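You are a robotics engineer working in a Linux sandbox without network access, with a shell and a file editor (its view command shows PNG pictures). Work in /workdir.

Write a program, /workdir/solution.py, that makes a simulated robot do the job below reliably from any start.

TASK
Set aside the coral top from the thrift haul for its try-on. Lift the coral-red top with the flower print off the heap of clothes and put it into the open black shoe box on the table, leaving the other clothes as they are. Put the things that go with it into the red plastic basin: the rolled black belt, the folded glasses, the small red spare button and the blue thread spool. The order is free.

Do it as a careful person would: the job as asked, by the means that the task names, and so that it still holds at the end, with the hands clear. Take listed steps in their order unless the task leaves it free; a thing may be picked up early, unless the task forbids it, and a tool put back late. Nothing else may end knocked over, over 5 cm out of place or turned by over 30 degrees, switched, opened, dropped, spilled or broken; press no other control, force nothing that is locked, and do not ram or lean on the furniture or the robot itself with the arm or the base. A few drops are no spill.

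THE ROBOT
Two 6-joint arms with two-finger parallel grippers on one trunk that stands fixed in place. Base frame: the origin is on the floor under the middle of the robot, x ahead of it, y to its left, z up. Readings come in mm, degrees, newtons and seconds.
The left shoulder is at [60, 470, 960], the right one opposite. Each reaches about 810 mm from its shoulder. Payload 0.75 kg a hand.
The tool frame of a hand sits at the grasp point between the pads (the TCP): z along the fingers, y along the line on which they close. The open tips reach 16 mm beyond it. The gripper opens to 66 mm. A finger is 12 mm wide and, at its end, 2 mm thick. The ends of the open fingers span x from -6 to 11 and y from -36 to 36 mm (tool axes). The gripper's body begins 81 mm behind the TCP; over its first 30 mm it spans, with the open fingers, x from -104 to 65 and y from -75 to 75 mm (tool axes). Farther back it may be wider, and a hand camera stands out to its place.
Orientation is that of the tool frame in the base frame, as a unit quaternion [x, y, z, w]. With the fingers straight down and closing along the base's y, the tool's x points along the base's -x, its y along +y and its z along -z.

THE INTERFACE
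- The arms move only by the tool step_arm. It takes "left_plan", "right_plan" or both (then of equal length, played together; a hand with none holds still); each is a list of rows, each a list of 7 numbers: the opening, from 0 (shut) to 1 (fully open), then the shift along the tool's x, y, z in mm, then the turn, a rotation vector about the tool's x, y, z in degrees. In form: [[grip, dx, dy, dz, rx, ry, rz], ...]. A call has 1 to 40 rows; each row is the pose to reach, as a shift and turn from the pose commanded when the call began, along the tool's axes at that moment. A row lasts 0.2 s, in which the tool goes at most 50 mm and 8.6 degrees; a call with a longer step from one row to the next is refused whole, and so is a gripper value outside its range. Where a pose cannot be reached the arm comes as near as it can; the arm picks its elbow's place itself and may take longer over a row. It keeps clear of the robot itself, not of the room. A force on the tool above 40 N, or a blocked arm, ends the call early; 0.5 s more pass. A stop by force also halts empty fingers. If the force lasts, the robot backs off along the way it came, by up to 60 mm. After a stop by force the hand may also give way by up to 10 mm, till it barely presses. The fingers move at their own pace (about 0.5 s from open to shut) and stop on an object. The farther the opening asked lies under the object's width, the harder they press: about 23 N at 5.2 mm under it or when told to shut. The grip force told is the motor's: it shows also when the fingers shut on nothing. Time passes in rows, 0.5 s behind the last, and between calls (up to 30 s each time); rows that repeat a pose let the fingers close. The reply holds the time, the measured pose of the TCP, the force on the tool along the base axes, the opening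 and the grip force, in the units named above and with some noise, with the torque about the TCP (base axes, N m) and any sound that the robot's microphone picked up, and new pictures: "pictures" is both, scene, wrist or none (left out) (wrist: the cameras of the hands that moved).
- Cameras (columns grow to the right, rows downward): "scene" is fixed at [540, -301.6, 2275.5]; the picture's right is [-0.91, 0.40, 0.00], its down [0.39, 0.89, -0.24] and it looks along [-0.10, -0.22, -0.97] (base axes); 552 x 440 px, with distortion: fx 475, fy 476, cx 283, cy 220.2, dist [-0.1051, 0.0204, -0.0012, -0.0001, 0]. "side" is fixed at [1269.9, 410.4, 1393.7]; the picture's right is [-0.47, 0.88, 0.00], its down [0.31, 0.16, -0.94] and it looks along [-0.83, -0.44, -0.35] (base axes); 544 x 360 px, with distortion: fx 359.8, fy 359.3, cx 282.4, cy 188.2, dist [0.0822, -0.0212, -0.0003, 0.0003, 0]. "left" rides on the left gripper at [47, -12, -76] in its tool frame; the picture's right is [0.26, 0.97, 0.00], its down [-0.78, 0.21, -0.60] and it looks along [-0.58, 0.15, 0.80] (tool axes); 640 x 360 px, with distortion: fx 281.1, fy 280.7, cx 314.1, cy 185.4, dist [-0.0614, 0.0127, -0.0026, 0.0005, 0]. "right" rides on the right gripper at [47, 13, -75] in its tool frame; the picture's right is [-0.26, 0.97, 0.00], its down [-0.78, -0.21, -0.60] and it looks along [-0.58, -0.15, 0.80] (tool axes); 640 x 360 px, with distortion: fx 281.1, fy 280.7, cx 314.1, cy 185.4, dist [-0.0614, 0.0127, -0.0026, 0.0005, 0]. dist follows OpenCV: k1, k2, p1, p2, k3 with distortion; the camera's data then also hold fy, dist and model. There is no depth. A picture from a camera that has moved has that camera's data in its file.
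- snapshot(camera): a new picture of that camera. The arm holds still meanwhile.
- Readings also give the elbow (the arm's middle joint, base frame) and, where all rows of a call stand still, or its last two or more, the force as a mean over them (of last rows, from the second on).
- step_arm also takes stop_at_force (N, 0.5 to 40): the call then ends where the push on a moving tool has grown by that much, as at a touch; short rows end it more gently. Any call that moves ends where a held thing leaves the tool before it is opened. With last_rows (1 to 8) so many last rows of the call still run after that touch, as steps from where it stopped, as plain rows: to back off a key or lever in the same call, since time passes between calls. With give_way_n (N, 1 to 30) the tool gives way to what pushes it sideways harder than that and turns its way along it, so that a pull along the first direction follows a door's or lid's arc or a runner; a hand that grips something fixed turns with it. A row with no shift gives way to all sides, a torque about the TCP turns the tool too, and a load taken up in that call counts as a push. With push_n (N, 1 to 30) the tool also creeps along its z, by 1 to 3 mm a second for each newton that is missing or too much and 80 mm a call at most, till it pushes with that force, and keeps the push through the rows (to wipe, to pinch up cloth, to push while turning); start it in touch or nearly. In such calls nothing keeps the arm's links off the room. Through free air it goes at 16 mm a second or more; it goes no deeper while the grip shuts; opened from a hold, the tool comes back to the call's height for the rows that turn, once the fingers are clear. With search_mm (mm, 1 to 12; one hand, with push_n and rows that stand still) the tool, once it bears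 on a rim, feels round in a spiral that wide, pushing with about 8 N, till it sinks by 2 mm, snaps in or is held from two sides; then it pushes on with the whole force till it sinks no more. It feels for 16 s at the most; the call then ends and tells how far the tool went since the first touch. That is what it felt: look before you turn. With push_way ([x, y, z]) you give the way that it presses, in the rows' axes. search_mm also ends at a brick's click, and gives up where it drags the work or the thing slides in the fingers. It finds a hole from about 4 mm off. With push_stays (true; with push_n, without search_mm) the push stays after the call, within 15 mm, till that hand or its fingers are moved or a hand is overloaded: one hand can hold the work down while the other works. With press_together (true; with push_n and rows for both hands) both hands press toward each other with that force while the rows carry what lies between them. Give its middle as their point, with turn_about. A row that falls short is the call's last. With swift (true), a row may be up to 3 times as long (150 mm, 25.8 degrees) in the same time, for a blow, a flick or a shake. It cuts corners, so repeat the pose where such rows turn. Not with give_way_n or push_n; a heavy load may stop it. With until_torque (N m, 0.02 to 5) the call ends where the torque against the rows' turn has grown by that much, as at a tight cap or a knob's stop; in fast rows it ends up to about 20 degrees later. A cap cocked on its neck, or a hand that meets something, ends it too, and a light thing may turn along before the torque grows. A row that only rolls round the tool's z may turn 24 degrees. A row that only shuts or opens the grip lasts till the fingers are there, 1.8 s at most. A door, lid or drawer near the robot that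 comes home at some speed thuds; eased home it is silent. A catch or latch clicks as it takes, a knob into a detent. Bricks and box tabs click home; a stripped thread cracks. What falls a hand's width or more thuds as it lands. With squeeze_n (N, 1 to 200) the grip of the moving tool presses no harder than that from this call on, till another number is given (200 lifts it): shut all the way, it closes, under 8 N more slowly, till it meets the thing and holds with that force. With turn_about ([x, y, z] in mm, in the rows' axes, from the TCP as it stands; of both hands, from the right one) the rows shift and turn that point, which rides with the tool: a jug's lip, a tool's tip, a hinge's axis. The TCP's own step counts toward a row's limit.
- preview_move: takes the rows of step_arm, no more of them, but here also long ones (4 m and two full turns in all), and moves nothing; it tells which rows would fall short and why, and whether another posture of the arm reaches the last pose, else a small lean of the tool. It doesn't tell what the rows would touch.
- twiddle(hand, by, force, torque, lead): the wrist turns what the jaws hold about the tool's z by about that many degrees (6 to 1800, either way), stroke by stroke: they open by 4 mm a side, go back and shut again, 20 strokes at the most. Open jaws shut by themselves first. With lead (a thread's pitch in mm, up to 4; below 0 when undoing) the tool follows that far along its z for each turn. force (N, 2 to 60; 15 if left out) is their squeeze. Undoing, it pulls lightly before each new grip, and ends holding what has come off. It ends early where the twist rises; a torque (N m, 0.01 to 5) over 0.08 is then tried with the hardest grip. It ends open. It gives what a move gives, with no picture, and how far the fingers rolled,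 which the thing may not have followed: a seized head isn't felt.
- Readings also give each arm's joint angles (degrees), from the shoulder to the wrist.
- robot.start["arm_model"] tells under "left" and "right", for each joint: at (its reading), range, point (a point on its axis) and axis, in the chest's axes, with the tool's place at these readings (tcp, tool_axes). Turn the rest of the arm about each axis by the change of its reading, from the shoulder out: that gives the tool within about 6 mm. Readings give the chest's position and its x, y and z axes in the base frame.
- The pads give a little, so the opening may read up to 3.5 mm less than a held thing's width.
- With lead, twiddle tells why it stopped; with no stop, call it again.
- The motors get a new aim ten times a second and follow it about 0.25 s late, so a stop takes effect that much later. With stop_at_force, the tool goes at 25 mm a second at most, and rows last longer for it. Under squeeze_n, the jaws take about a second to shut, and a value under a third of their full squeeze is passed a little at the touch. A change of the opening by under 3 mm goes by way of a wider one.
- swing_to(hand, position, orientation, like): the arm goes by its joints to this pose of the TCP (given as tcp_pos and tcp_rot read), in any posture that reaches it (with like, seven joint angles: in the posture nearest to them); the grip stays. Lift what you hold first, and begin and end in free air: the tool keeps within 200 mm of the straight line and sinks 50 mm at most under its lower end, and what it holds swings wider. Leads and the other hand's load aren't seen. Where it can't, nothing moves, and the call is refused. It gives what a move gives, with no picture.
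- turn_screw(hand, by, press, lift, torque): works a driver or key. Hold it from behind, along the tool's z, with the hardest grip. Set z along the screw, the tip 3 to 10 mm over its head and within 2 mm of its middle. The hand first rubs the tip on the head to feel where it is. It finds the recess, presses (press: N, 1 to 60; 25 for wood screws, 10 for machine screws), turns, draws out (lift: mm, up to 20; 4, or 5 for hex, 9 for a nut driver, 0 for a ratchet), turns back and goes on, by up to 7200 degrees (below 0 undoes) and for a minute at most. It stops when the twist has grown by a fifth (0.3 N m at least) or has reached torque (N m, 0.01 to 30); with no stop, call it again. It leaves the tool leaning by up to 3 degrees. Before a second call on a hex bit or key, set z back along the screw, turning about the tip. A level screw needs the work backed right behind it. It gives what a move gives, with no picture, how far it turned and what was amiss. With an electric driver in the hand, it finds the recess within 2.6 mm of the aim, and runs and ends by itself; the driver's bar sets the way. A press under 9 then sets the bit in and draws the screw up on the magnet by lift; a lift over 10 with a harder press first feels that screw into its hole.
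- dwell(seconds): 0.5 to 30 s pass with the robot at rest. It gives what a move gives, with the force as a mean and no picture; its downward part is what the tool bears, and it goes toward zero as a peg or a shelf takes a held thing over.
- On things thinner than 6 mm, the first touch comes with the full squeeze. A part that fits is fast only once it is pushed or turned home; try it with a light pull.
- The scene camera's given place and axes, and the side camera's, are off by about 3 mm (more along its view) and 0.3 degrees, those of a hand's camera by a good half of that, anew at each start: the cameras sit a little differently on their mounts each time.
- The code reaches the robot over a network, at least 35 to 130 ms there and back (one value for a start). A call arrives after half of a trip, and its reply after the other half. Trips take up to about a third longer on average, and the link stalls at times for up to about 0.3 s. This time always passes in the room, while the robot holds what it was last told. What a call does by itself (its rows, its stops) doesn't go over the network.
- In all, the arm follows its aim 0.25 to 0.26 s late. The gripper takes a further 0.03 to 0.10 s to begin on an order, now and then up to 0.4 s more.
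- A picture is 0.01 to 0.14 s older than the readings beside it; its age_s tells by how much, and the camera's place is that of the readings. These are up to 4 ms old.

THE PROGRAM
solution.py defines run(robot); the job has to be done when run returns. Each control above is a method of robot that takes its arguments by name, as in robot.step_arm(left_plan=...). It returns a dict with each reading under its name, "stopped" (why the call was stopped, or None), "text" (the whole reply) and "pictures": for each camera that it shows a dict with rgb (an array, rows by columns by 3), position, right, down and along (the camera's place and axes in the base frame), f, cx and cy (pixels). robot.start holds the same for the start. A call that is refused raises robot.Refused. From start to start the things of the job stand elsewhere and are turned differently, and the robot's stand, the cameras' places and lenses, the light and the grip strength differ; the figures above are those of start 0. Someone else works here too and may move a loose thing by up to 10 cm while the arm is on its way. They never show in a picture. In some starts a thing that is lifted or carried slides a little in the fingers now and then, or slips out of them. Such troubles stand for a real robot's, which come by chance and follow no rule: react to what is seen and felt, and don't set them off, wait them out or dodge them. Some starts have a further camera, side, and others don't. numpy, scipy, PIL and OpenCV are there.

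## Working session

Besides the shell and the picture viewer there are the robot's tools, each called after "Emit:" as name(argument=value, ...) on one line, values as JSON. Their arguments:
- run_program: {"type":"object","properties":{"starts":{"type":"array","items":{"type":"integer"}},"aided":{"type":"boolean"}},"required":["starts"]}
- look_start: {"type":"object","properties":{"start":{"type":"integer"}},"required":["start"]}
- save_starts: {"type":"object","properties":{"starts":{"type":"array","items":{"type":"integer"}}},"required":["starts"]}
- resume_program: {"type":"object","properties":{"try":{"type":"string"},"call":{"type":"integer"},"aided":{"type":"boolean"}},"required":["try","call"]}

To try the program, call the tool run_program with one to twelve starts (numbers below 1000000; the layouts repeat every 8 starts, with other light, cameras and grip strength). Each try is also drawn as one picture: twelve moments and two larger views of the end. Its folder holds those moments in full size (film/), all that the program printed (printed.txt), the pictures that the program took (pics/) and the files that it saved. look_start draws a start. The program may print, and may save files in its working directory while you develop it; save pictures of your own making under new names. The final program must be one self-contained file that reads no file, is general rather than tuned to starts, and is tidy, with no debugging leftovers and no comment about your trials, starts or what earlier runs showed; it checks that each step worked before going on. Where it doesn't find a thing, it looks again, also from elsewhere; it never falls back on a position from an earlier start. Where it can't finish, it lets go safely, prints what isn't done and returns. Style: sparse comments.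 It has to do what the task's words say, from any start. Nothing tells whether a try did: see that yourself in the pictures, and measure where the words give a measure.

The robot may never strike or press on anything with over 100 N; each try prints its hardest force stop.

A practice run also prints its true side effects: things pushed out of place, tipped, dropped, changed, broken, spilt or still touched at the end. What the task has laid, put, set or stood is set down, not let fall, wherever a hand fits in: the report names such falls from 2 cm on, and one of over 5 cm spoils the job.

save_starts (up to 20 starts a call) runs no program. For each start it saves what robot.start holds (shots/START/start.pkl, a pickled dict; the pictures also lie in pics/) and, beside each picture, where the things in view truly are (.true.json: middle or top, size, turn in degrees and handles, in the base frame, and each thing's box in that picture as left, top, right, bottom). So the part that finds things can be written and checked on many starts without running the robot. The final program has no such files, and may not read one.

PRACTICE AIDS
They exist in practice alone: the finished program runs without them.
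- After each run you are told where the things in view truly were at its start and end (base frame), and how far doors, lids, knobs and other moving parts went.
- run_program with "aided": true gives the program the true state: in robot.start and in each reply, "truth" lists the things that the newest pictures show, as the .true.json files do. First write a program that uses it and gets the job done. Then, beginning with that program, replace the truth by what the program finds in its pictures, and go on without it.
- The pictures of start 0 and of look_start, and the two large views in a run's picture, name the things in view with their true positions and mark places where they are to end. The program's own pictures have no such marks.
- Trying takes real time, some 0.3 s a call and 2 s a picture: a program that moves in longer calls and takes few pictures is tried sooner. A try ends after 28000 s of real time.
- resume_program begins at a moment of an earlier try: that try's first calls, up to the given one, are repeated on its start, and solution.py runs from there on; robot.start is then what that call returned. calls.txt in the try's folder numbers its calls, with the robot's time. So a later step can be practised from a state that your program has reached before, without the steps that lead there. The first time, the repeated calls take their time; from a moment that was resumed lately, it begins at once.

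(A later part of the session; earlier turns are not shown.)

View /workdir/w/a.png

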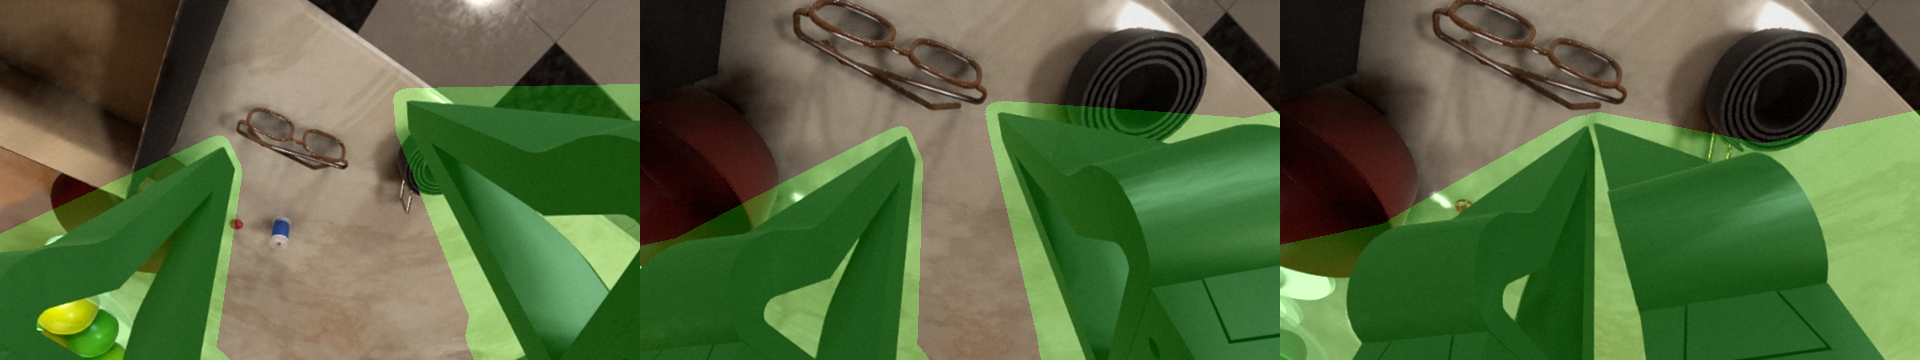

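Emit:
run_program(starts=[0,1,2,3,4,5,6,7,12,28,33,35], aided=true)

```text
start 0: the program ran to its end; ended at 28 s after 13 calls; force stops 0; side effects: none; picture: runs/010_start0/film.png
truly, at the start (base frame, mm): rolled belt middle [618.0, -369.0, 779.0], turned -38.0 degrees; red plastic basin middle [573.0, -743.0, 798.0], turned -135.0 degrees; folded glasses middle [542.0, -523.0, 781.0], turned -128.0 degrees; button middle [659.0, -653.0, 762.0], turned 99.0 degrees; thread spool middle [674.0, -583.0, 781.0], turned -72.0 degrees; coral print fleece top middle [44.0, -1079.0, 850.0], its own corners (two of the hem, then the upper outer ends) [[209.0, -1053.0, 842.0], [213.0, -1072.0, 830.0], [159.0, -1101.0, 851.0], [155.0, -1085.0, 853.0]], the middle of its top edge [48.0, -1196.0, 816.0], 33% lying open; shoe box middle [334.0, -714.0, 820.0], turned -136.0 degrees
truly, at the end (base frame, mm): rolled belt middle [618.0, -369.0, 779.0], turned -38.0 degrees; red plastic basin middle [573.0, -743.0, 798.0], turned -135.0 degrees; folded glasses middle [542.0, -523.0, 781.0], turned -128.0 degrees; button middle [659.0, -653.0, 762.0], turned 99.0 degrees; thread spool middle [674.0, -583.0, 781.0], turned -72.0 degrees; coral print fleece top middle [44.0, -1079.0, 850.0], its own corners (two of the hem, then the upper outer ends) [[209.0, -1053.0, 842.0], [213.0, -1072.0, 830.0], [159.0, -1101.0, 851.0], [155.0, -1085.0, 853.0]], the middle of its top edge [48.0, -1196.0, 816.0], 33% lying open; shoe box middle [334.0, -714.0, 820.0], turned -136.0 degrees; black fleece shorts middle [275.0, -990.0, 796.0], its own corners (two of the hem, then the upper outer ends) [[220.0, -767.0, 762.0], [225.0, -768.0, 770.0], [449.0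, -1077.0, 798.0], [445.0, -1076.0, 773.0]], the middle of its top edge [341.0, -1204.0, 802.0], 43% lying open; plastic yellow quince middle [669.0, -900.0, 871.0], turned -120.0 degrees
cal 328 [-1.   0.9 -0.4  1.4]

start 1: the program ran to its end; ended at 28 s after 13 calls; force stops 0; side effects: none; picture: runs/010_start1/film.png
truly, at the start (base frame, mm): rolled belt middle [451.0, 739.0, 779.0], turned 119.0 degrees; red plastic basin middle [630.0, 480.0, 798.0], turned -90.0 degrees; folded glasses middle [400.0, 560.0, 781.0], turned 0.0 degrees; button middle [433.0, 640.0, 762.0], turned 0.0 degrees; thread spool middle [685.0, 719.0, 781.0], turned -166.0 degrees; coral print fleece top middle [494.0, -132.0, 850.0], its own corners (two of the hem, then the upper outer ends) [[592.0, 3.0, 842.0], [608.0, -8.0, 830.0], [591.0, -66.0, 851.0], [577.0, -58.0, 853.0]], the middle of its top edge [580.0, -212.0, 816.0], 33% lying open; shoe box middle [441.0, 332.0, 820.0], turned -91.0 degrees; white sleeveless blouse middle [466.0, -179.0, 778.0], its own corners (two of the hem, then the upper outer ends) [[645.0, 10.0, 761.0], [286.0, -31.0, 719.0], [313.0, -44.0, 784.0], [596.0, -19.0, 771.0]], the middle of its top edge [453.0, -56.0, 789.0], 56% lying open; navy vest top middle [456.0, -160.0, 772.0], its own corners (two of the hem, then the upper outer ends) [[274.0, -237.0, 684.0], [593.0, -330.0, 709.0], [557.0, -329.0, 762.0], [283.0, -231.0, 746.0]], the middle of its top edge [422.0, -262.0, 770.0], 58% lying open; taupe knitted tank middle [514.0, -127.0, 804.0], its own corners (two of the hem, then the upper outer ends) [[403.0, -258.0, 780.0], [411.0, -269.0, 794.0], [460.0, -238.0, 804.0], [448.0, -227.0, 807.0]], the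 middle of its top edge [590.0, -209.0, 823.0], 34% lying open; denim shorts middle [484.0, -105.0, 822.0], its own corners (two of the hem, then the upper outer ends) [[339.0, -230.0, 790.0], [334.0, -226.0, 791.0], [432.0, 26.0, 805.0], [434.0, 26.0, 799.0]], the middle of its top edge [596.0, 20.0, 801.0], 51% lying open; yellow halter top middle [386.0, -74.0, 792.0], its own corners [[279.0, -43.0, 631.0], [275.0, -84.0, 631.0], [537.0, -214.0, 821.0], [557.0, 29.0, 844.0]], 99% lying open
truly, at the end (base frame, mm): rolled belt middle [451.0, 739.0, 779.0], turned 119.0 degrees; red plastic basin middle [630.0, 480.0, 798.0], turned -90.0 degrees; folded glasses middle [400.0, 560.0, 781.0], turned 0.0 degrees; button middle [433.0, 640.0, 762.0], turned 0.0 degrees; thread spool middle [685.0, 719.0, 781.0], turned -166.0 degrees; coral print fleece top middle [494.0, -132.0, 850.0], its own corners (two of the hem, then the upper outer ends) [[592.0, 3.0, 842.0], [608.0, -8.0, 830.0], [591.0, -66.0, 851.0], [577.0, -58.0, 853.0]], the middle of its top edge [580.0, -212.0, 816.0], 33% lying open; shoe box middle [441.0, 332.0, 820.0], turned -91.0 degrees; white sleeveless blouse middle [466.0, -179.0, 778.0], its own corners (two of the hem, then the upper outer ends) [[645.0, 10.0, 761.0], [286.0, -31.0, 719.0], [313.0, -44.0, 784.0], [596.0, -19.0, 771.0]], the middle of its top edge [453.0, -56.0, 789.0], 56% lying open; navy vest top middle [456.0, -160.0, 772.0], its own corners (two of the hem, then the upper outer ends) [[274.0, -237.0, 684.0], [593.0, -330.0, 709.0], [557.0, -329.0, 762.0], [283.0, -231.0, 746.0]], the middle of its top edge [422.0, -262.0, 770.0], 58% lying open; taupe knitted tank middle [514.0, -127.0, 804.0], its own corners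 (two of the hem, then the upper outer ends) [[403.0, -258.0, 780.0], [411.0, -269.0, 794.0], [460.0, -238.0, 804.0], [448.0, -227.0, 807.0]], the middle of its top edge [590.0, -209.0, 823.0], 34% lying open; plastic yellow quince middle [809.0, 436.0, 871.0], turned -75.0 degrees; denim shorts middle [484.0, -105.0, 822.0], its own corners (two of the hem, then the upper outer ends) [[339.0, -230.0, 790.0], [334.0, -226.0, 791.0], [432.0, 26.0, 805.0], [434.0, 26.0, 799.0]], the middle of its top edge [596.0, 20.0, 801.0], 51% lying open; yellow halter top middle [386.0, -74.0, 792.0], its own corners [[279.0, -43.0, 631.0], [275.0, -84.0, 631.0], [537.0, -214.0, 821.0], [557.0, 29.0, 844.0]], 99% lying open
cal 242 [-1.3  4.  -0.9  5.7]

start 2: the program ran to its end; ended at 26 s after 13 calls; force stops 0; side effects: none; picture: runs/010_start2/film.png
truly, at the start (base frame, mm): rolled belt middle [403.0, 705.0, 779.0], turned -155.0 degrees; red plastic basin middle [580.0, 430.0, 798.0], turned -90.0 degrees; folded glasses middle [350.0, 510.0, 781.0], turned 0.0 degrees; button middle [543.0, 608.0, 762.0], turned -79.0 degrees; thread spool middle [592.0, 606.0, 781.0], turned -99.0 degrees; coral print fleece top middle [444.0, -182.0, 850.0], its own corners (two of the hem, then the upper outer ends) [[542.0, -47.0, 842.0], [558.0, -58.0, 830.0], [541.0, -116.0, 851.0], [527.0, -108.0, 853.0]], the middle of its top edge [530.0, -262.0, 816.0], 33% lying open; shoe box middle [391.0, 282.0, 820.0], turned -91.0 degrees; white sleeveless blouse middle [416.0, -229.0, 778.0], its own corners (two of the hem, then the upper outer ends) [[595.0, -40.0, 761.0], [236.0, -81.0, 719.0], [263.0, -94.0, 784.0], [546.0, -69.0, 771.0]], the middle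 of its top edge [403.0, -106.0, 789.0], 56% lying open; navy vest top middle [406.0, -210.0, 772.0], its own corners (two of the hem, then the upper outer ends) [[224.0, -287.0, 684.0], [543.0, -380.0, 709.0], [507.0, -379.0, 762.0], [233.0, -281.0, 746.0]], the middle of its top edge [372.0, -312.0, 770.0], 58% lying open; taupe knitted tank middle [464.0, -177.0, 804.0], its own corners (two of the hem, then the upper outer ends) [[353.0, -308.0, 780.0], [361.0, -319.0, 794.0], [410.0, -288.0, 804.0], [398.0, -277.0, 807.0]], the middle of its top edge [540.0, -259.0, 823.0], 34% lying open; denim shorts middle [434.0, -155.0, 822.0], its own corners (two of the hem, then the upper outer ends) [[289.0, -280.0, 790.0], [284.0, -276.0, 791.0], [382.0, -24.0, 805.0], [384.0, -24.0, 799.0]], the middle of its top edge [546.0, -30.0, 801.0], 51% lying open; yellow halter top middle [336.0, -124.0, 792.0], its own corners [[229.0, -93.0, 631.0], [225.0, -134.0, 631.0], [487.0, -264.0, 821.0], [507.0, -21.0, 844.0]], 99% lying open
truly, at the end (base frame, mm): rolled belt middle [403.0, 705.0, 779.0], turned -155.0 degrees; red plastic basin middle [580.0, 430.0, 798.0], turned -90.0 degrees; folded glasses middle [350.0, 510.0, 781.0], turned 0.0 degrees; button middle [543.0, 608.0, 762.0], turned -79.0 degrees; thread spool middle [592.0, 606.0, 781.0], turned -99.0 degrees; coral print fleece top middle [444.0, -182.0, 850.0], its own corners (two of the hem, then the upper outer ends) [[542.0, -47.0, 842.0], [558.0, -58.0, 830.0], [541.0, -116.0, 851.0], [527.0, -108.0, 853.0]], the middle of its top edge [530.0, -262.0, 816.0], 33% lying open; shoe box middle [391.0, 282.0, 820.0], turned -91.0 degrees; white sleeveless blouse middle [416.0, -229.0, 778.0], its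 own corners (two of the hem, then the upper outer ends) [[595.0, -40.0, 761.0], [236.0, -81.0, 719.0], [263.0, -94.0, 784.0], [546.0, -69.0, 771.0]], the middle of its top edge [403.0, -106.0, 789.0], 56% lying open; navy vest top middle [406.0, -210.0, 772.0], its own corners (two of the hem, then the upper outer ends) [[224.0, -287.0, 684.0], [543.0, -380.0, 709.0], [507.0, -379.0, 762.0], [233.0, -281.0, 746.0]], the middle of its top edge [372.0, -312.0, 770.0], 58% lying open; taupe knitted tank middle [464.0, -177.0, 804.0], its own corners (two of the hem, then the upper outer ends) [[353.0, -308.0, 780.0], [361.0, -319.0, 794.0], [410.0, -288.0, 804.0], [398.0, -277.0, 807.0]], the middle of its top edge [540.0, -259.0, 823.0], 34% lying open; denim shorts middle [434.0, -155.0, 822.0], its own corners (two of the hem, then the upper outer ends) [[289.0, -280.0, 790.0], [284.0, -276.0, 791.0], [382.0, -24.0, 805.0], [384.0, -24.0, 799.0]], the middle of its top edge [546.0, -30.0, 801.0], 51% lying open; plastic yellow quince middle [759.0, 386.0, 871.0], turned -75.0 degrees; yellow halter top middle [336.0, -124.0, 792.0], its own corners [[229.0, -93.0, 631.0], [225.0, -134.0, 631.0], [487.0, -264.0, 821.0], [507.0, -21.0, 844.0]], 99% lying open; plastic green guava middle [765.0, 316.0, 870.0], turned -96.0 degrees; plastic orange middle [823.0, 366.0, 928.0], turned -99.0 degrees
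cal 819 [0.2 2.  5.2 7.3]

start 3: the program ran to its end; ended at 29 s after 13 calls; force stops 0; side effects: none; picture: runs/010_start3/film.png
truly, at the start (base frame, mm): rolled belt middle [418.0, 770.0, 779.0], turned 33.0 degrees; red plastic basin middle [672.0, 644.0, 798.0], turned -45.0 degrees; folded glasses middle [378.0, 612.0, 781.0], turned -66.0 degrees; button middle [540.0, 591.0, 762.0], turned 20.0 degrees; thread spool middle [610.0, 820.0, 781.0], turned 63.0 degrees; coral print fleece top middle [1008.0, 114.0, 850.0], its own corners (two of the hem, then the upper outer ends) [[982.0, 280.0, 842.0], [1001.0, 283.0, 830.0], [1030.0, 230.0, 851.0], [1015.0, 226.0, 853.0]], the middle of its top edge [1125.0, 119.0, 816.0], 33% lying open; shoe box middle [643.0, 405.0, 820.0], turned -46.0 degrees
truly, at the end (base frame, mm): rolled belt middle [418.0, 770.0, 779.0], turned 33.0 degrees; red plastic basin middle [672.0, 644.0, 798.0], turned -45.0 degrees; folded glasses middle [378.0, 612.0, 781.0], turned -66.0 degrees; button middle [540.0, 591.0, 762.0], turned 20.0 degrees; thread spool middle [610.0, 820.0, 781.0], turned 63.0 degrees; coral print fleece top middle [1008.0, 114.0, 850.0], its own corners (two of the hem, then the upper outer ends) [[982.0, 280.0, 842.0], [1001.0, 283.0, 830.0], [1030.0, 230.0, 851.0], [1015.0, 226.0, 853.0]], the middle of its top edge [1125.0, 119.0, 816.0], 33% lying open; shoe box middle [641.0, 404.0, 820.0], turned -46.0 degrees
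cal 868 [1.9 2.1 4.1 4.4]

start 4: the program ran to its end; ended at 28 s after 13 calls; force stops 0; side effects: none; picture: runs/010_start4/film.png
truly, at the start (base frame, mm): rolled belt middle [443.0, 727.0, 779.0], turned 94.0 degrees; red plastic basin middle [630.0, 480.0, 798.0], turned -90.0 degrees; folded glasses middle [400.0, 560.0, 781.0], turned 0.0 degrees; button middle [535.0, 629.0, 762.0], turned 142.0 degrees; thread spool middle [641.0, 704.0, 781.0], turned 20.0 degrees; coral print fleece top middle [494.0, -132.0, 850.0], its own corners (two of the hem, then the upper outer ends) [[592.0, 3.0, 842.0], [608.0, -8.0, 830.0], [591.0, -66.0, 851.0], [577.0, -58.0, 853.0]], the middle of its top edge [580.0, -212.0, 816.0], 33% lying open; shoe box middle [441.0, 332.0, 820.0], turned -91.0 degrees; white sleeveless blouse middle [466.0, -179.0, 778.0], its own corners (two of the hem, then the upper outer ends) [[645.0, 10.0, 761.0], [286.0, -31.0, 719.0], [313.0, -44.0, 784.0], [596.0, -19.0, 771.0]], the middle of its top edge [453.0, -56.0, 789.0], 56% lying open; navy vest top middle [456.0, -160.0, 772.0], its own corners (two of the hem, then the upper outer ends) [[274.0, -237.0, 684.0], [593.0, -330.0, 709.0], [557.0, -329.0, 762.0], [283.0, -231.0, 746.0]], the middle of its top edge [422.0, -262.0, 770.0], 58% lying open; taupe knitted tank middle [514.0, -127.0, 804.0], its own corners (two of the hem, then the upper outer ends) [[403.0, -258.0, 780.0], [411.0, -269.0, 794.0], [460.0, -238.0, 804.0], [448.0, -227.0, 807.0]], the middle of its top edge [590.0, -209.0, 823.0], 34% lying open; denim shorts middle [484.0, -105.0, 822.0], its own corners (two of the hem, then the upper outer ends) [[339.0, -230.0, 790.0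], [334.0, -226.0, 791.0], [432.0, 26.0, 805.0], [434.0, 26.0, 799.0]], the middle of its top edge [596.0, 20.0, 801.0], 51% lying open; yellow halter top middle [386.0, -74.0, 792.0], its own corners [[279.0, -43.0, 631.0], [275.0, -84.0, 631.0], [537.0, -214.0, 821.0], [557.0, 29.0, 844.0]], 99% lying open
truly, at the end (base frame, mm): rolled belt middle [443.0, 727.0, 779.0], turned 94.0 degrees; red plastic basin middle [630.0, 480.0, 798.0], turned -90.0 degrees; folded glasses middle [400.0, 560.0, 781.0], turned 0.0 degrees; button middle [535.0, 629.0, 762.0], turned 142.0 degrees; thread spool middle [641.0, 704.0, 781.0], turned 20.0 degrees; coral print fleece top middle [494.0, -132.0, 850.0], its own corners (two of the hem, then the upper outer ends) [[592.0, 3.0, 842.0], [608.0, -8.0, 830.0], [591.0, -66.0, 851.0], [577.0, -58.0, 853.0]], the middle of its top edge [580.0, -212.0, 816.0], 33% lying open; shoe box middle [441.0, 332.0, 820.0], turned -91.0 degrees; white sleeveless blouse middle [466.0, -179.0, 778.0], its own corners (two of the hem, then the upper outer ends) [[645.0, 10.0, 761.0], [286.0, -31.0, 719.0], [313.0, -44.0, 784.0], [596.0, -19.0, 771.0]], the middle of its top edge [453.0, -56.0, 789.0], 56% lying open; navy vest top middle [456.0, -160.0, 772.0], its own corners (two of the hem, then the upper outer ends) [[274.0, -237.0, 684.0], [593.0, -330.0, 709.0], [557.0, -329.0, 762.0], [283.0, -231.0, 746.0]], the middle of its top edge [422.0, -262.0, 770.0], 58% lying open; taupe knitted tank middle [514.0, -127.0, 804.0], its own corners (two of the hem, then the upper outer ends) [[403.0, -258.0, 780.0], [411.0, -269.0, 794.0], [460.0, -238.0, 804.0], [448.0, -227.0, 807.0]], the middle of its top edge [590.0, -209.0, 823.0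], 34% lying open; denim shorts middle [484.0, -105.0, 822.0], its own corners (two of the hem, then the upper outer ends) [[339.0, -230.0, 790.0], [334.0, -226.0, 791.0], [432.0, 26.0, 805.0], [434.0, 26.0, 799.0]], the middle of its top edge [596.0, 20.0, 801.0], 51% lying open; plastic yellow quince middle [809.0, 436.0, 871.0], turned -75.0 degrees; yellow halter top middle [386.0, -74.0, 792.0], its own corners [[279.0, -43.0, 631.0], [275.0, -84.0, 631.0], [537.0, -214.0, 821.0], [557.0, 29.0, 844.0]], 99% lying open
cal 464 [ 1.5 -0.3 -2.  -1.4]

start 5: the program ran to its end; ended at 28 s after 13 calls; force stops 0; side effects: none; picture: runs/010_start5/film.png
truly, at the start (base frame, mm): rolled belt middle [670.0, -415.0, 779.0], turned -133.0 degrees; red plastic basin middle [573.0, -743.0, 798.0], turned -135.0 degrees; folded glasses middle [463.0, -460.0, 781.0], turned -148.0 degrees; button middle [523.0, -615.0, 762.0], turned -93.0 degrees; thread spool middle [640.0, -568.0, 781.0], turned 60.0 degrees; coral print fleece top middle [44.0, -1079.0, 850.0], its own corners (two of the hem, then the upper outer ends) [[209.0, -1053.0, 842.0], [213.0, -1072.0, 830.0], [159.0, -1101.0, 851.0], [155.0, -1085.0, 853.0]], the middle of its top edge [48.0, -1196.0, 816.0], 33% lying open; shoe box middle [335.0, -714.0, 820.0], turned -136.0 degrees
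truly, at the end (base frame, mm): rolled belt middle [670.0, -415.0, 779.0], turned -133.0 degrees; red plastic basin middle [573.0, -743.0, 798.0], turned -135.0 degrees; folded glasses middle [463.0, -460.0, 781.0], turned -148.0 degrees; button middle [523.0, -615.0, 762.0], turned -93.0 degrees; thread spool middle [640.0, -568.0, 781.0], turned 60.0 degrees; coral print fleece top middle [44.0, -1079.0, 850.0], its own corners (two of the hem, then the upper outer ends) [[209.0, -1053.0, 842.0], [213.0, -1072.0, 830.0], [159.0, -1101.0, 851.0], [155.0, -1085.0, 853.0]], the middle of its top edge [48.0, -1196.0, 816.0], 33% lying open; shoe box middle [335.0, -713.0, 820.0], turned -136.0 degrees; black fleece shorts middle [275.0, -990.0, 796.0], its own corners (two of the hem, then the upper outer ends) [[220.0, -767.0, 762.0], [225.0, -768.0, 770.0], [449.0, -1077.0, 798.0], [445.0, -1076.0, 772.0]], the middle of its top edge [341.0, -1204.0, 802.0], 44% lying open; plastic yellow quince middle [669.0, -900.0, 871.0], turned -120.0 degrees; plastic green guava middle [623.0, -954.0, 870.0], turned -141.0 degrees
cal 292 [0.2 0.3 2.4 5.1]

start 6: the program ran to its end; ended at 26 s after 13 calls; force stops 0; side effects: none; picture: runs/010_start6/film.png
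truly, at the start (base frame, mm): rolled belt middle [498.0, 774.0, 779.0], turned -178.0 degrees; red plastic basin middle [630.0, 480.0, 798.0], turned -90.0 degrees; folded glasses middle [392.0, 561.0, 781.0], turned -2.0 degrees; button middle [584.0, 600.0, 762.0], turned 169.0 degrees; thread spool middle [594.0, 744.0, 781.0], turned 68.0 degrees; coral print fleece top middle [494.0, -132.0, 850.0], its own corners (two of the hem, then the upper outer ends) [[592.0, 3.0, 842.0], [608.0, -8.0, 830.0], [591.0, -66.0, 851.0], [577.0, -58.0, 853.0]], the middle of its top edge [580.0, -212.0, 816.0], 33% lying open; shoe box middle [441.0, 332.0, 820.0], turned -91.0 degrees; white sleeveless blouse middle [466.0, -179.0, 778.0], its own corners (two of the hem, then the upper outer ends) [[645.0, 10.0, 761.0], [286.0, -31.0, 719.0], [313.0, -44.0, 784.0], [596.0, -19.0, 771.0]], the middle of its top edge [453.0, -56.0, 789.0], 56% lying open; navy vest top middle [456.0, -160.0, 772.0], its own corners (two of the hem, then the upper outer ends) [[274.0, -237.0, 684.0], [593.0, -330.0, 709.0], [557.0, -329.0, 762.0], [283.0, -231.0, 746.0]], the middle of its top edge [422.0, -262.0, 770.0], 58% lying open; taupe knitted tank middle [514.0, -127.0, 804.0], its own corners (two of the hem, then the upper outer ends) [[403.0, -258.0, 780.0], [411.0, -269.0, 794.0], [460.0, -238.0, 804.0], [448.0, -227.0, 807.0]], the middle of its top edge [590.0, -209.0, 823.0], 34% lying open; denim shorts middle [484.0, -105.0, 822.0], its own corners (two of the hem, then the upper outer ends) [[339.0, -230.0, 790.0], [334.0, -226.0, 791.0], [432.0, 26.0, 805.0], [434.0, 26.0, 799.0]], the middle of its top edge [596.0, 20.0, 801.0], 51% lying open; yellow halter top middle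 [386.0, -74.0, 792.0], its own corners [[279.0, -43.0, 631.0], [275.0, -84.0, 631.0], [537.0, -214.0, 821.0], [557.0, 29.0, 844.0]], 99% lying open
truly, at the end (base frame, mm): rolled belt middle [498.0, 774.0, 779.0], turned -178.0 degrees; red plastic basin middle [630.0, 480.0, 798.0], turned -90.0 degrees; folded glasses middle [392.0, 561.0, 781.0], turned -2.0 degrees; button middle [584.0, 600.0, 762.0], turned 169.0 degrees; thread spool middle [594.0, 744.0, 781.0], turned 68.0 degrees; coral print fleece top middle [494.0, -132.0, 850.0], its own corners (two of the hem, then the upper outer ends) [[592.0, 3.0, 842.0], [608.0, -8.0, 830.0], [591.0, -66.0, 851.0], [577.0, -58.0, 853.0]], the middle of its top edge [580.0, -212.0, 816.0], 33% lying open; shoe box middle [441.0, 332.0, 820.0], turned -91.0 degrees; white sleeveless blouse middle [466.0, -179.0, 778.0], its own corners (two of the hem, then the upper outer ends) [[645.0, 10.0, 761.0], [286.0, -31.0, 719.0], [313.0, -44.0, 784.0], [596.0, -19.0, 771.0]], the middle of its top edge [453.0, -56.0, 789.0], 56% lying open; navy vest top middle [456.0, -160.0, 772.0], its own corners (two of the hem, then the upper outer ends) [[274.0, -237.0, 684.0], [593.0, -330.0, 709.0], [557.0, -329.0, 762.0], [283.0, -231.0, 746.0]], the middle of its top edge [422.0, -262.0, 770.0], 58% lying open; taupe knitted tank middle [514.0, -127.0, 804.0], its own corners (two of the hem, then the upper outer ends) [[403.0, -258.0, 780.0], [411.0, -269.0, 794.0], [460.0, -238.0, 804.0], [448.0, -227.0, 807.0]], the middle of its top edge [590.0, -209.0, 823.0], 34% lying open; denim shorts middle [484.0, -105.0, 822.0], its own corners (two of the hem, then the upper outer ends) [[339.0, -230.0, 790.0], [334.0, -226.0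, 791.0], [432.0, 26.0, 805.0], [434.0, 26.0, 799.0]], the middle of its top edge [596.0, 20.0, 801.0], 51% lying open; yellow halter top middle [386.0, -74.0, 792.0], its own corners [[279.0, -43.0, 631.0], [275.0, -84.0, 631.0], [537.0, -214.0, 821.0], [557.0, 29.0, 844.0]], 99% lying open; plastic yellow quince middle [809.0, 436.0, 871.0], turned -75.0 degrees
cal 472 [ 1.6  0.1 -2.1 -0.1]

start 7: the program ran to its end; ended at 28 s after 13 calls; force stops 0; side effects: none; picture: runs/010_start7/film.png
truly, at the start (base frame, mm): rolled belt middle [582.0, -432.0, 779.0], turned -24.0 degrees; red plastic basin middle [573.0, -743.0, 798.0], turned -135.0 degrees; folded glasses middle [460.0, -530.0, 781.0], turned 136.0 degrees; button middle [656.0, -637.0, 762.0], turned 33.0 degrees; thread spool middle [664.0, -520.0, 781.0], turned 166.0 degrees; coral print fleece top middle [44.0, -1079.0, 850.0], its own corners (two of the hem, then the upper outer ends) [[209.0, -1053.0, 842.0], [213.0, -1072.0, 830.0], [159.0, -1101.0, 851.0], [155.0, -1085.0, 853.0]], the middle of its top edge [48.0, -1196.0, 816.0], 33% lying open; shoe box middle [335.0, -714.0, 820.0], turned -136.0 degrees
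truly, at the end (base frame, mm): rolled belt middle [582.0, -432.0, 779.0], turned -24.0 degrees; red plastic basin middle [577.0, -741.0, 798.0], turned -130.0 degrees; folded glasses middle [460.0, -530.0, 781.0], turned 136.0 degrees; button middle [656.0, -637.0, 762.0], turned 33.0 degrees; thread spool middle [664.0, -520.0, 781.0], turned 166.0 degrees; coral print fleece top middle [44.0, -1079.0, 850.0], its own corners (two of the hem, then the upper outer ends) [[209.0, -1053.0, 842.0], [213.0, -1072.0, 830.0], [159.0, -1101.0, 851.0], [155.0, -1085.0, 853.0]], the middle of its top edge [48.0, -1196.0, 816.0], 33% lying open; shoe box middle [333.0, -712.0, 820.0], turned -135.0 degrees; black fleece shorts middle [275.0, -990.0, 795.0], its own corners (two of the hem, then the upper outer ends) [[220.0, -766.0, 762.0], [225.0, -766.0, 771.0], [449.0, -1077.0, 798.0], [445.0, -1076.0, 773.0]], the middle of its top edge [341.0, -1204.0, 802.0], 44% lying open; plastic yellow quince middle [669.0, -900.0, 871.0], turned -120.0 degrees; plastic green guava middle [623.0, -954.0, 870.0], turned -141.0 degrees
cal 243 [ 4.8  1.  -1.8  7.4]

start 12: the program ran to its end; ended at 27 s after 13 calls; force stops 0; side effects: none; picture: runs/010_start12/film.png
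truly, at the start (base frame, mm): rolled belt middle [443.0, 727.0, 779.0], turned 94.0 degrees; red plastic basin middle [630.0, 480.0, 798.0], turned -90.0 degrees; folded glasses middle [400.0, 560.0, 781.0], turned 0.0 degrees; button middle [535.0, 629.0, 762.0], turned 142.0 degrees; thread spool middle [641.0, 704.0, 781.0], turned 20.0 degrees; coral print fleece top middle [494.0, -132.0, 850.0], its own corners (two of the hem, then the upper outer ends) [[592.0, 3.0, 842.0], [608.0, -8.0, 830.0], [591.0, -66.0, 851.0], [577.0, -58.0, 853.0]], the middle of its top edge [580.0, -212.0, 816.0], 33% lying open; shoe box middle [441.0, 332.0, 820.0], turned -91.0 degrees; white sleeveless blouse middle [466.0, -179.0, 778.0], its own corners (two of the hem, then the upper outer ends) [[645.0, 10.0, 761.0], [286.0, -31.0, 719.0], [313.0, -44.0, 784.0], [596.0, -19.0, 771.0]], the middle of its top edge [453.0, -56.0, 789.0], 56% lying open; navy vest top middle [456.0, -160.0, 772.0], its own corners (two of the hem, then the upper outer ends) [[274.0, -237.0, 684.0], [593.0, -330.0, 709.0], [557.0, -329.0, 762.0], [283.0, -231.0, 746.0]], the middle of its top edge [422.0, -262.0, 770.0], 58% lying open; taupe knitted tank middle [514.0, -127.0, 804.0], its own corners (two of the hem, then the upper outer ends) [[403.0, -258.0, 780.0], [411.0, -269.0, 794.0], [460.0, -238.0, 804.0], [448.0, -227.0, 807.0]], the middle of its top edge [590.0, -209.0, 823.0], 34% lying open; denim shorts middle [484.0, -105.0, 822.0], its own corners (two of the hem, then the upper outer ends) [[339.0, -230.0, 790.0], [334.0, -226.0, 791.0], [432.0, 26.0, 805.0], [434.0, 26.0, 799.0]], the middle of its top edge [596.0, 20.0, 801.0], 51% lying open; yellow halter top middle [386.0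, -74.0, 792.0], its own corners [[279.0, -43.0, 631.0], [275.0, -84.0, 631.0], [537.0, -214.0, 821.0], [557.0, 29.0, 844.0]], 99% lying open
truly, at the end (base frame, mm): rolled belt middle [443.0, 727.0, 779.0], turned 94.0 degrees; red plastic basin middle [630.0, 480.0, 798.0], turned -90.0 degrees; folded glasses middle [400.0, 560.0, 781.0], turned 0.0 degrees; button middle [535.0, 629.0, 762.0], turned 142.0 degrees; thread spool middle [641.0, 704.0, 781.0], turned 20.0 degrees; coral print fleece top middle [494.0, -132.0, 850.0], its own corners (two of the hem, then the upper outer ends) [[592.0, 3.0, 842.0], [608.0, -8.0, 830.0], [591.0, -66.0, 851.0], [577.0, -58.0, 853.0]], the middle of its top edge [580.0, -212.0, 816.0], 33% lying open; shoe box middle [441.0, 332.0, 820.0], turned -91.0 degrees; white sleeveless blouse middle [466.0, -179.0, 778.0], its own corners (two of the hem, then the upper outer ends) [[645.0, 10.0, 761.0], [286.0, -31.0, 719.0], [313.0, -44.0, 784.0], [596.0, -19.0, 771.0]], the middle of its top edge [453.0, -56.0, 789.0], 56% lying open; navy vest top middle [456.0, -160.0, 772.0], its own corners (two of the hem, then the upper outer ends) [[274.0, -237.0, 684.0], [593.0, -330.0, 709.0], [557.0, -329.0, 762.0], [283.0, -231.0, 746.0]], the middle of its top edge [422.0, -262.0, 770.0], 58% lying open; taupe knitted tank middle [514.0, -127.0, 804.0], its own corners (two of the hem, then the upper outer ends) [[403.0, -258.0, 780.0], [411.0, -269.0, 794.0], [460.0, -238.0, 804.0], [448.0, -227.0, 807.0]], the middle of its top edge [590.0, -209.0, 823.0], 34% lying open; denim shorts middle [484.0, -105.0, 822.0], its own corners (two of the hem, then the upper outer ends) [[339.0, -230.0, 790.0], [334.0, -226.0, 791.0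], [432.0, 26.0, 805.0], [434.0, 26.0, 799.0]], the middle of its top edge [596.0, 20.0, 801.0], 51% lying open; plastic yellow quince middle [809.0, 436.0, 871.0], turned -75.0 degrees; yellow halter top middle [386.0, -74.0, 792.0], its own corners [[279.0, -43.0, 631.0], [275.0, -84.0, 631.0], [537.0, -214.0, 821.0], [557.0, 29.0, 844.0]], 99% lying open
cal 578 [ 1.3 -0.6 -2.   0.9]

start 28: the program ran to its end; ended at 27 s after 13 calls; force stops 0; side effects: none; picture: runs/010_start28/film.png
truly, at the start (base frame, mm): rolled belt middle [443.0, 727.0, 779.0], turned 94.0 degrees; red plastic basin middle [630.0, 480.0, 798.0], turned -90.0 degrees; folded glasses middle [400.0, 560.0, 781.0], turned 0.0 degrees; button middle [535.0, 629.0, 762.0], turned 142.0 degrees; thread spool middle [641.0, 704.0, 781.0], turned 20.0 degrees; coral print fleece top middle [494.0, -132.0, 850.0], its own corners (two of the hem, then the upper outer ends) [[592.0, 3.0, 842.0], [608.0, -8.0, 830.0], [591.0, -66.0, 851.0], [577.0, -58.0, 853.0]], the middle of its top edge [580.0, -212.0, 816.0], 33% lying open; shoe box middle [441.0, 332.0, 820.0], turned -91.0 degrees; white sleeveless blouse middle [466.0, -179.0, 778.0], its own corners (two of the hem, then the upper outer ends) [[645.0, 10.0, 761.0], [286.0, -31.0, 719.0], [313.0, -44.0, 784.0], [596.0, -19.0, 771.0]], the middle of its top edge [453.0, -56.0, 789.0], 56% lying open; navy vest top middle [456.0, -160.0, 772.0], its own corners (two of the hem, then the upper outer ends) [[274.0, -237.0, 684.0], [593.0, -330.0, 709.0], [557.0, -329.0, 762.0], [283.0, -231.0, 746.0]], the middle of its top edge [422.0, -262.0, 770.0], 58% lying open; taupe knitted tank middle [514.0, -127.0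, 804.0], its own corners (two of the hem, then the upper outer ends) [[403.0, -258.0, 780.0], [411.0, -269.0, 794.0], [460.0, -238.0, 804.0], [448.0, -227.0, 807.0]], the middle of its top edge [590.0, -209.0, 823.0], 34% lying open; denim shorts middle [484.0, -105.0, 822.0], its own corners (two of the hem, then the upper outer ends) [[339.0, -230.0, 790.0], [334.0, -226.0, 791.0], [432.0, 26.0, 805.0], [434.0, 26.0, 799.0]], the middle of its top edge [596.0, 20.0, 801.0], 51% lying open; yellow halter top middle [386.0, -74.0, 792.0], its own corners [[279.0, -43.0, 631.0], [275.0, -84.0, 631.0], [537.0, -214.0, 821.0], [557.0, 29.0, 844.0]], 99% lying open
truly, at the end (base frame, mm): rolled belt middle [443.0, 727.0, 779.0], turned 94.0 degrees; red plastic basin middle [630.0, 480.0, 798.0], turned -90.0 degrees; folded glasses middle [400.0, 560.0, 781.0], turned 0.0 degrees; button middle [535.0, 629.0, 762.0], turned 142.0 degrees; thread spool middle [641.0, 704.0, 781.0], turned 20.0 degrees; coral print fleece top middle [494.0, -132.0, 850.0], its own corners (two of the hem, then the upper outer ends) [[592.0, 3.0, 842.0], [608.0, -8.0, 830.0], [591.0, -66.0, 851.0], [577.0, -58.0, 853.0]], the middle of its top edge [580.0, -212.0, 816.0], 33% lying open; shoe box middle [441.0, 332.0, 820.0], turned -91.0 degrees; white sleeveless blouse middle [466.0, -179.0, 778.0], its own corners (two of the hem, then the upper outer ends) [[645.0, 10.0, 761.0], [286.0, -31.0, 719.0], [313.0, -44.0, 784.0], [596.0, -19.0, 771.0]], the middle of its top edge [453.0, -56.0, 789.0], 56% lying open; navy vest top middle [456.0, -160.0, 772.0], its own corners (two of the hem, then the upper outer ends) [[274.0, -237.0, 684.0], [593.0, -330.0, 709.0], [557.0, -329.0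, 762.0], [283.0, -231.0, 746.0]], the middle of its top edge [422.0, -262.0, 770.0], 58% lying open; taupe knitted tank middle [514.0, -127.0, 804.0], its own corners (two of the hem, then the upper outer ends) [[403.0, -258.0, 780.0], [411.0, -269.0, 794.0], [460.0, -238.0, 804.0], [448.0, -227.0, 807.0]], the middle of its top edge [590.0, -209.0, 823.0], 34% lying open; denim shorts middle [484.0, -105.0, 822.0], its own corners (two of the hem, then the upper outer ends) [[339.0, -230.0, 790.0], [334.0, -226.0, 791.0], [432.0, 26.0, 805.0], [434.0, 26.0, 799.0]], the middle of its top edge [596.0, 20.0, 801.0], 51% lying open; plastic yellow quince middle [809.0, 436.0, 871.0], turned -75.0 degrees; yellow halter top middle [386.0, -74.0, 792.0], its own corners [[279.0, -43.0, 631.0], [275.0, -84.0, 631.0], [537.0, -214.0, 821.0], [557.0, 29.0, 844.0]], 99% lying open
cal 495 [ 1.5 -0.5 -2.   0.1]

start 33: the program ran to its end; ended at 29 s after 13 calls; force stops 0; side effects: none; picture: runs/010_start33/film.png
truly, at the start (base frame, mm): rolled belt middle [451.0, 739.0, 779.0], turned 119.0 degrees; red plastic basin middle [630.0, 480.0, 798.0], turned -90.0 degrees; folded glasses middle [400.0, 560.0, 781.0], turned 0.0 degrees; button middle [433.0, 640.0, 762.0], turned 0.0 degrees; thread spool middle [685.0, 719.0, 781.0], turned -166.0 degrees; coral print fleece top middle [494.0, -132.0, 850.0], its own corners (two of the hem, then the upper outer ends) [[592.0, 3.0, 842.0], [608.0, -8.0, 830.0], [591.0, -66.0, 851.0], [577.0, -58.0, 853.0]], the middle of its top edge [580.0, -212.0, 816.0], 33% lying open; shoe box middle [441.0, 332.0, 820.0], turned -91.0 degrees; white sleeveless blouse middle [466.0, -179.0, 778.0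], its own corners (two of the hem, then the upper outer ends) [[645.0, 10.0, 761.0], [286.0, -31.0, 719.0], [313.0, -44.0, 784.0], [596.0, -19.0, 771.0]], the middle of its top edge [453.0, -56.0, 789.0], 56% lying open; navy vest top middle [456.0, -160.0, 772.0], its own corners (two of the hem, then the upper outer ends) [[274.0, -237.0, 684.0], [593.0, -330.0, 709.0], [557.0, -329.0, 762.0], [283.0, -231.0, 746.0]], the middle of its top edge [422.0, -262.0, 770.0], 58% lying open; taupe knitted tank middle [514.0, -127.0, 804.0], its own corners (two of the hem, then the upper outer ends) [[403.0, -258.0, 780.0], [411.0, -269.0, 794.0], [460.0, -238.0, 804.0], [448.0, -227.0, 807.0]], the middle of its top edge [590.0, -209.0, 823.0], 34% lying open; denim shorts middle [484.0, -105.0, 822.0], its own corners (two of the hem, then the upper outer ends) [[339.0, -230.0, 790.0], [334.0, -226.0, 791.0], [432.0, 26.0, 805.0], [434.0, 26.0, 799.0]], the middle of its top edge [596.0, 20.0, 801.0], 51% lying open; yellow halter top middle [386.0, -74.0, 792.0], its own corners [[279.0, -43.0, 631.0], [275.0, -84.0, 631.0], [537.0, -214.0, 821.0], [557.0, 29.0, 844.0]], 99% lying open
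truly, at the end (base frame, mm): rolled belt middle [451.0, 739.0, 779.0], turned 119.0 degrees; red plastic basin middle [630.0, 480.0, 798.0], turned -90.0 degrees; folded glasses middle [400.0, 560.0, 781.0], turned 0.0 degrees; button middle [433.0, 640.0, 762.0], turned 0.0 degrees; thread spool middle [685.0, 719.0, 781.0], turned -166.0 degrees; coral print fleece top middle [494.0, -132.0, 850.0], its own corners (two of the hem, then the upper outer ends) [[592.0, 3.0, 842.0], [608.0, -8.0, 830.0], [591.0, -66.0, 851.0], [577.0, -58.0, 853.0]], the middle of its top edge [580.0, -212.0, 816.0], 33% lying open; shoe box middle [441.0, 332.0, 820.0], turned -91.0 degrees; white sleeveless blouse middle [466.0, -179.0, 778.0], its own corners (two of the hem, then the upper outer ends) [[645.0, 10.0, 761.0], [286.0, -31.0, 719.0], [313.0, -44.0, 784.0], [596.0, -19.0, 771.0]], the middle of its top edge [453.0, -56.0, 789.0], 56% lying open; navy vest top middle [456.0, -160.0, 772.0], its own corners (two of the hem, then the upper outer ends) [[274.0, -237.0, 684.0], [593.0, -330.0, 709.0], [557.0, -329.0, 762.0], [283.0, -231.0, 746.0]], the middle of its top edge [422.0, -262.0, 770.0], 58% lying open; taupe knitted tank middle [514.0, -127.0, 804.0], its own corners (two of the hem, then the upper outer ends) [[403.0, -258.0, 780.0], [411.0, -269.0, 794.0], [460.0, -238.0, 804.0], [448.0, -227.0, 807.0]], the middle of its top edge [590.0, -209.0, 823.0], 34% lying open; plastic yellow quince middle [809.0, 436.0, 871.0], turned -75.0 degrees; denim shorts middle [484.0, -105.0, 822.0], its own corners (two of the hem, then the upper outer ends) [[339.0, -230.0, 790.0], [334.0, -226.0, 791.0], [432.0, 26.0, 805.0], [434.0, 26.0, 799.0]], the middle of its top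 edge [596.0, 20.0, 801.0], 51% lying open; yellow halter top middle [386.0, -74.0, 792.0], its own corners [[279.0, -43.0, 631.0], [275.0, -84.0, 631.0], [537.0, -214.0, 821.0], [557.0, 29.0, 844.0]], 99% lying open
cal 455 [-1.4  4.8 -1.4 13.6]

start 35: the program ran to its end; ended at 30 s after 13 calls; force stops 0; side effects: none; picture: runs/010_start35/film.png
truly, at the start (base frame, mm): rolled belt middle [418.0, 770.0, 779.0], turned 33.0 degrees; red plastic basin middle [672.0, 644.0, 798.0], turned -45.0 degrees; folded glasses middle [378.0, 612.0, 781.0], turned -66.0 degrees; button middle [540.0, 591.0, 762.0], turned 20.0 degrees; thread spool middle [610.0, 820.0, 781.0], turned 63.0 degrees; coral print fleece top middle [1008.0, 114.0, 850.0], its own corners (two of the hem, then the upper outer ends) [[982.0, 280.0, 842.0], [1001.0, 283.0, 830.0], [1030.0, 230.0, 851.0], [1015.0, 226.0, 853.0]], the middle of its top edge [1125.0, 119.0, 816.0], 33% lying open; shoe box middle [643.0, 405.0, 820.0], turned -46.0 degrees
truly, at the end (base frame, mm): rolled belt middle [418.0, 770.0, 779.0], turned 33.0 degrees; red plastic basin middle [672.0, 644.0, 798.0], turned -45.0 degrees; folded glasses middle [378.0, 612.0, 781.0], turned -66.0 degrees; button middle [540.0, 591.0, 762.0], turned 20.0 degrees; thread spool middle [610.0, 820.0, 781.0], turned 63.0 degrees; coral print fleece top middle [1008.0, 114.0, 850.0], its own corners (two of the hem, then the upper outer ends) [[982.0, 280.0, 842.0], [1001.0, 283.0, 830.0], [1030.0, 230.0, 850.0], [1015.0, 226.0, 853.0]], the middle of its top edge [1125.0, 119.0, 816.0], 33% lying open; shoe box middle [641.0, 404.0, 820.0], turned -46.0 degrees
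cal 625 [2.3 3.  4.1 5.6]
```

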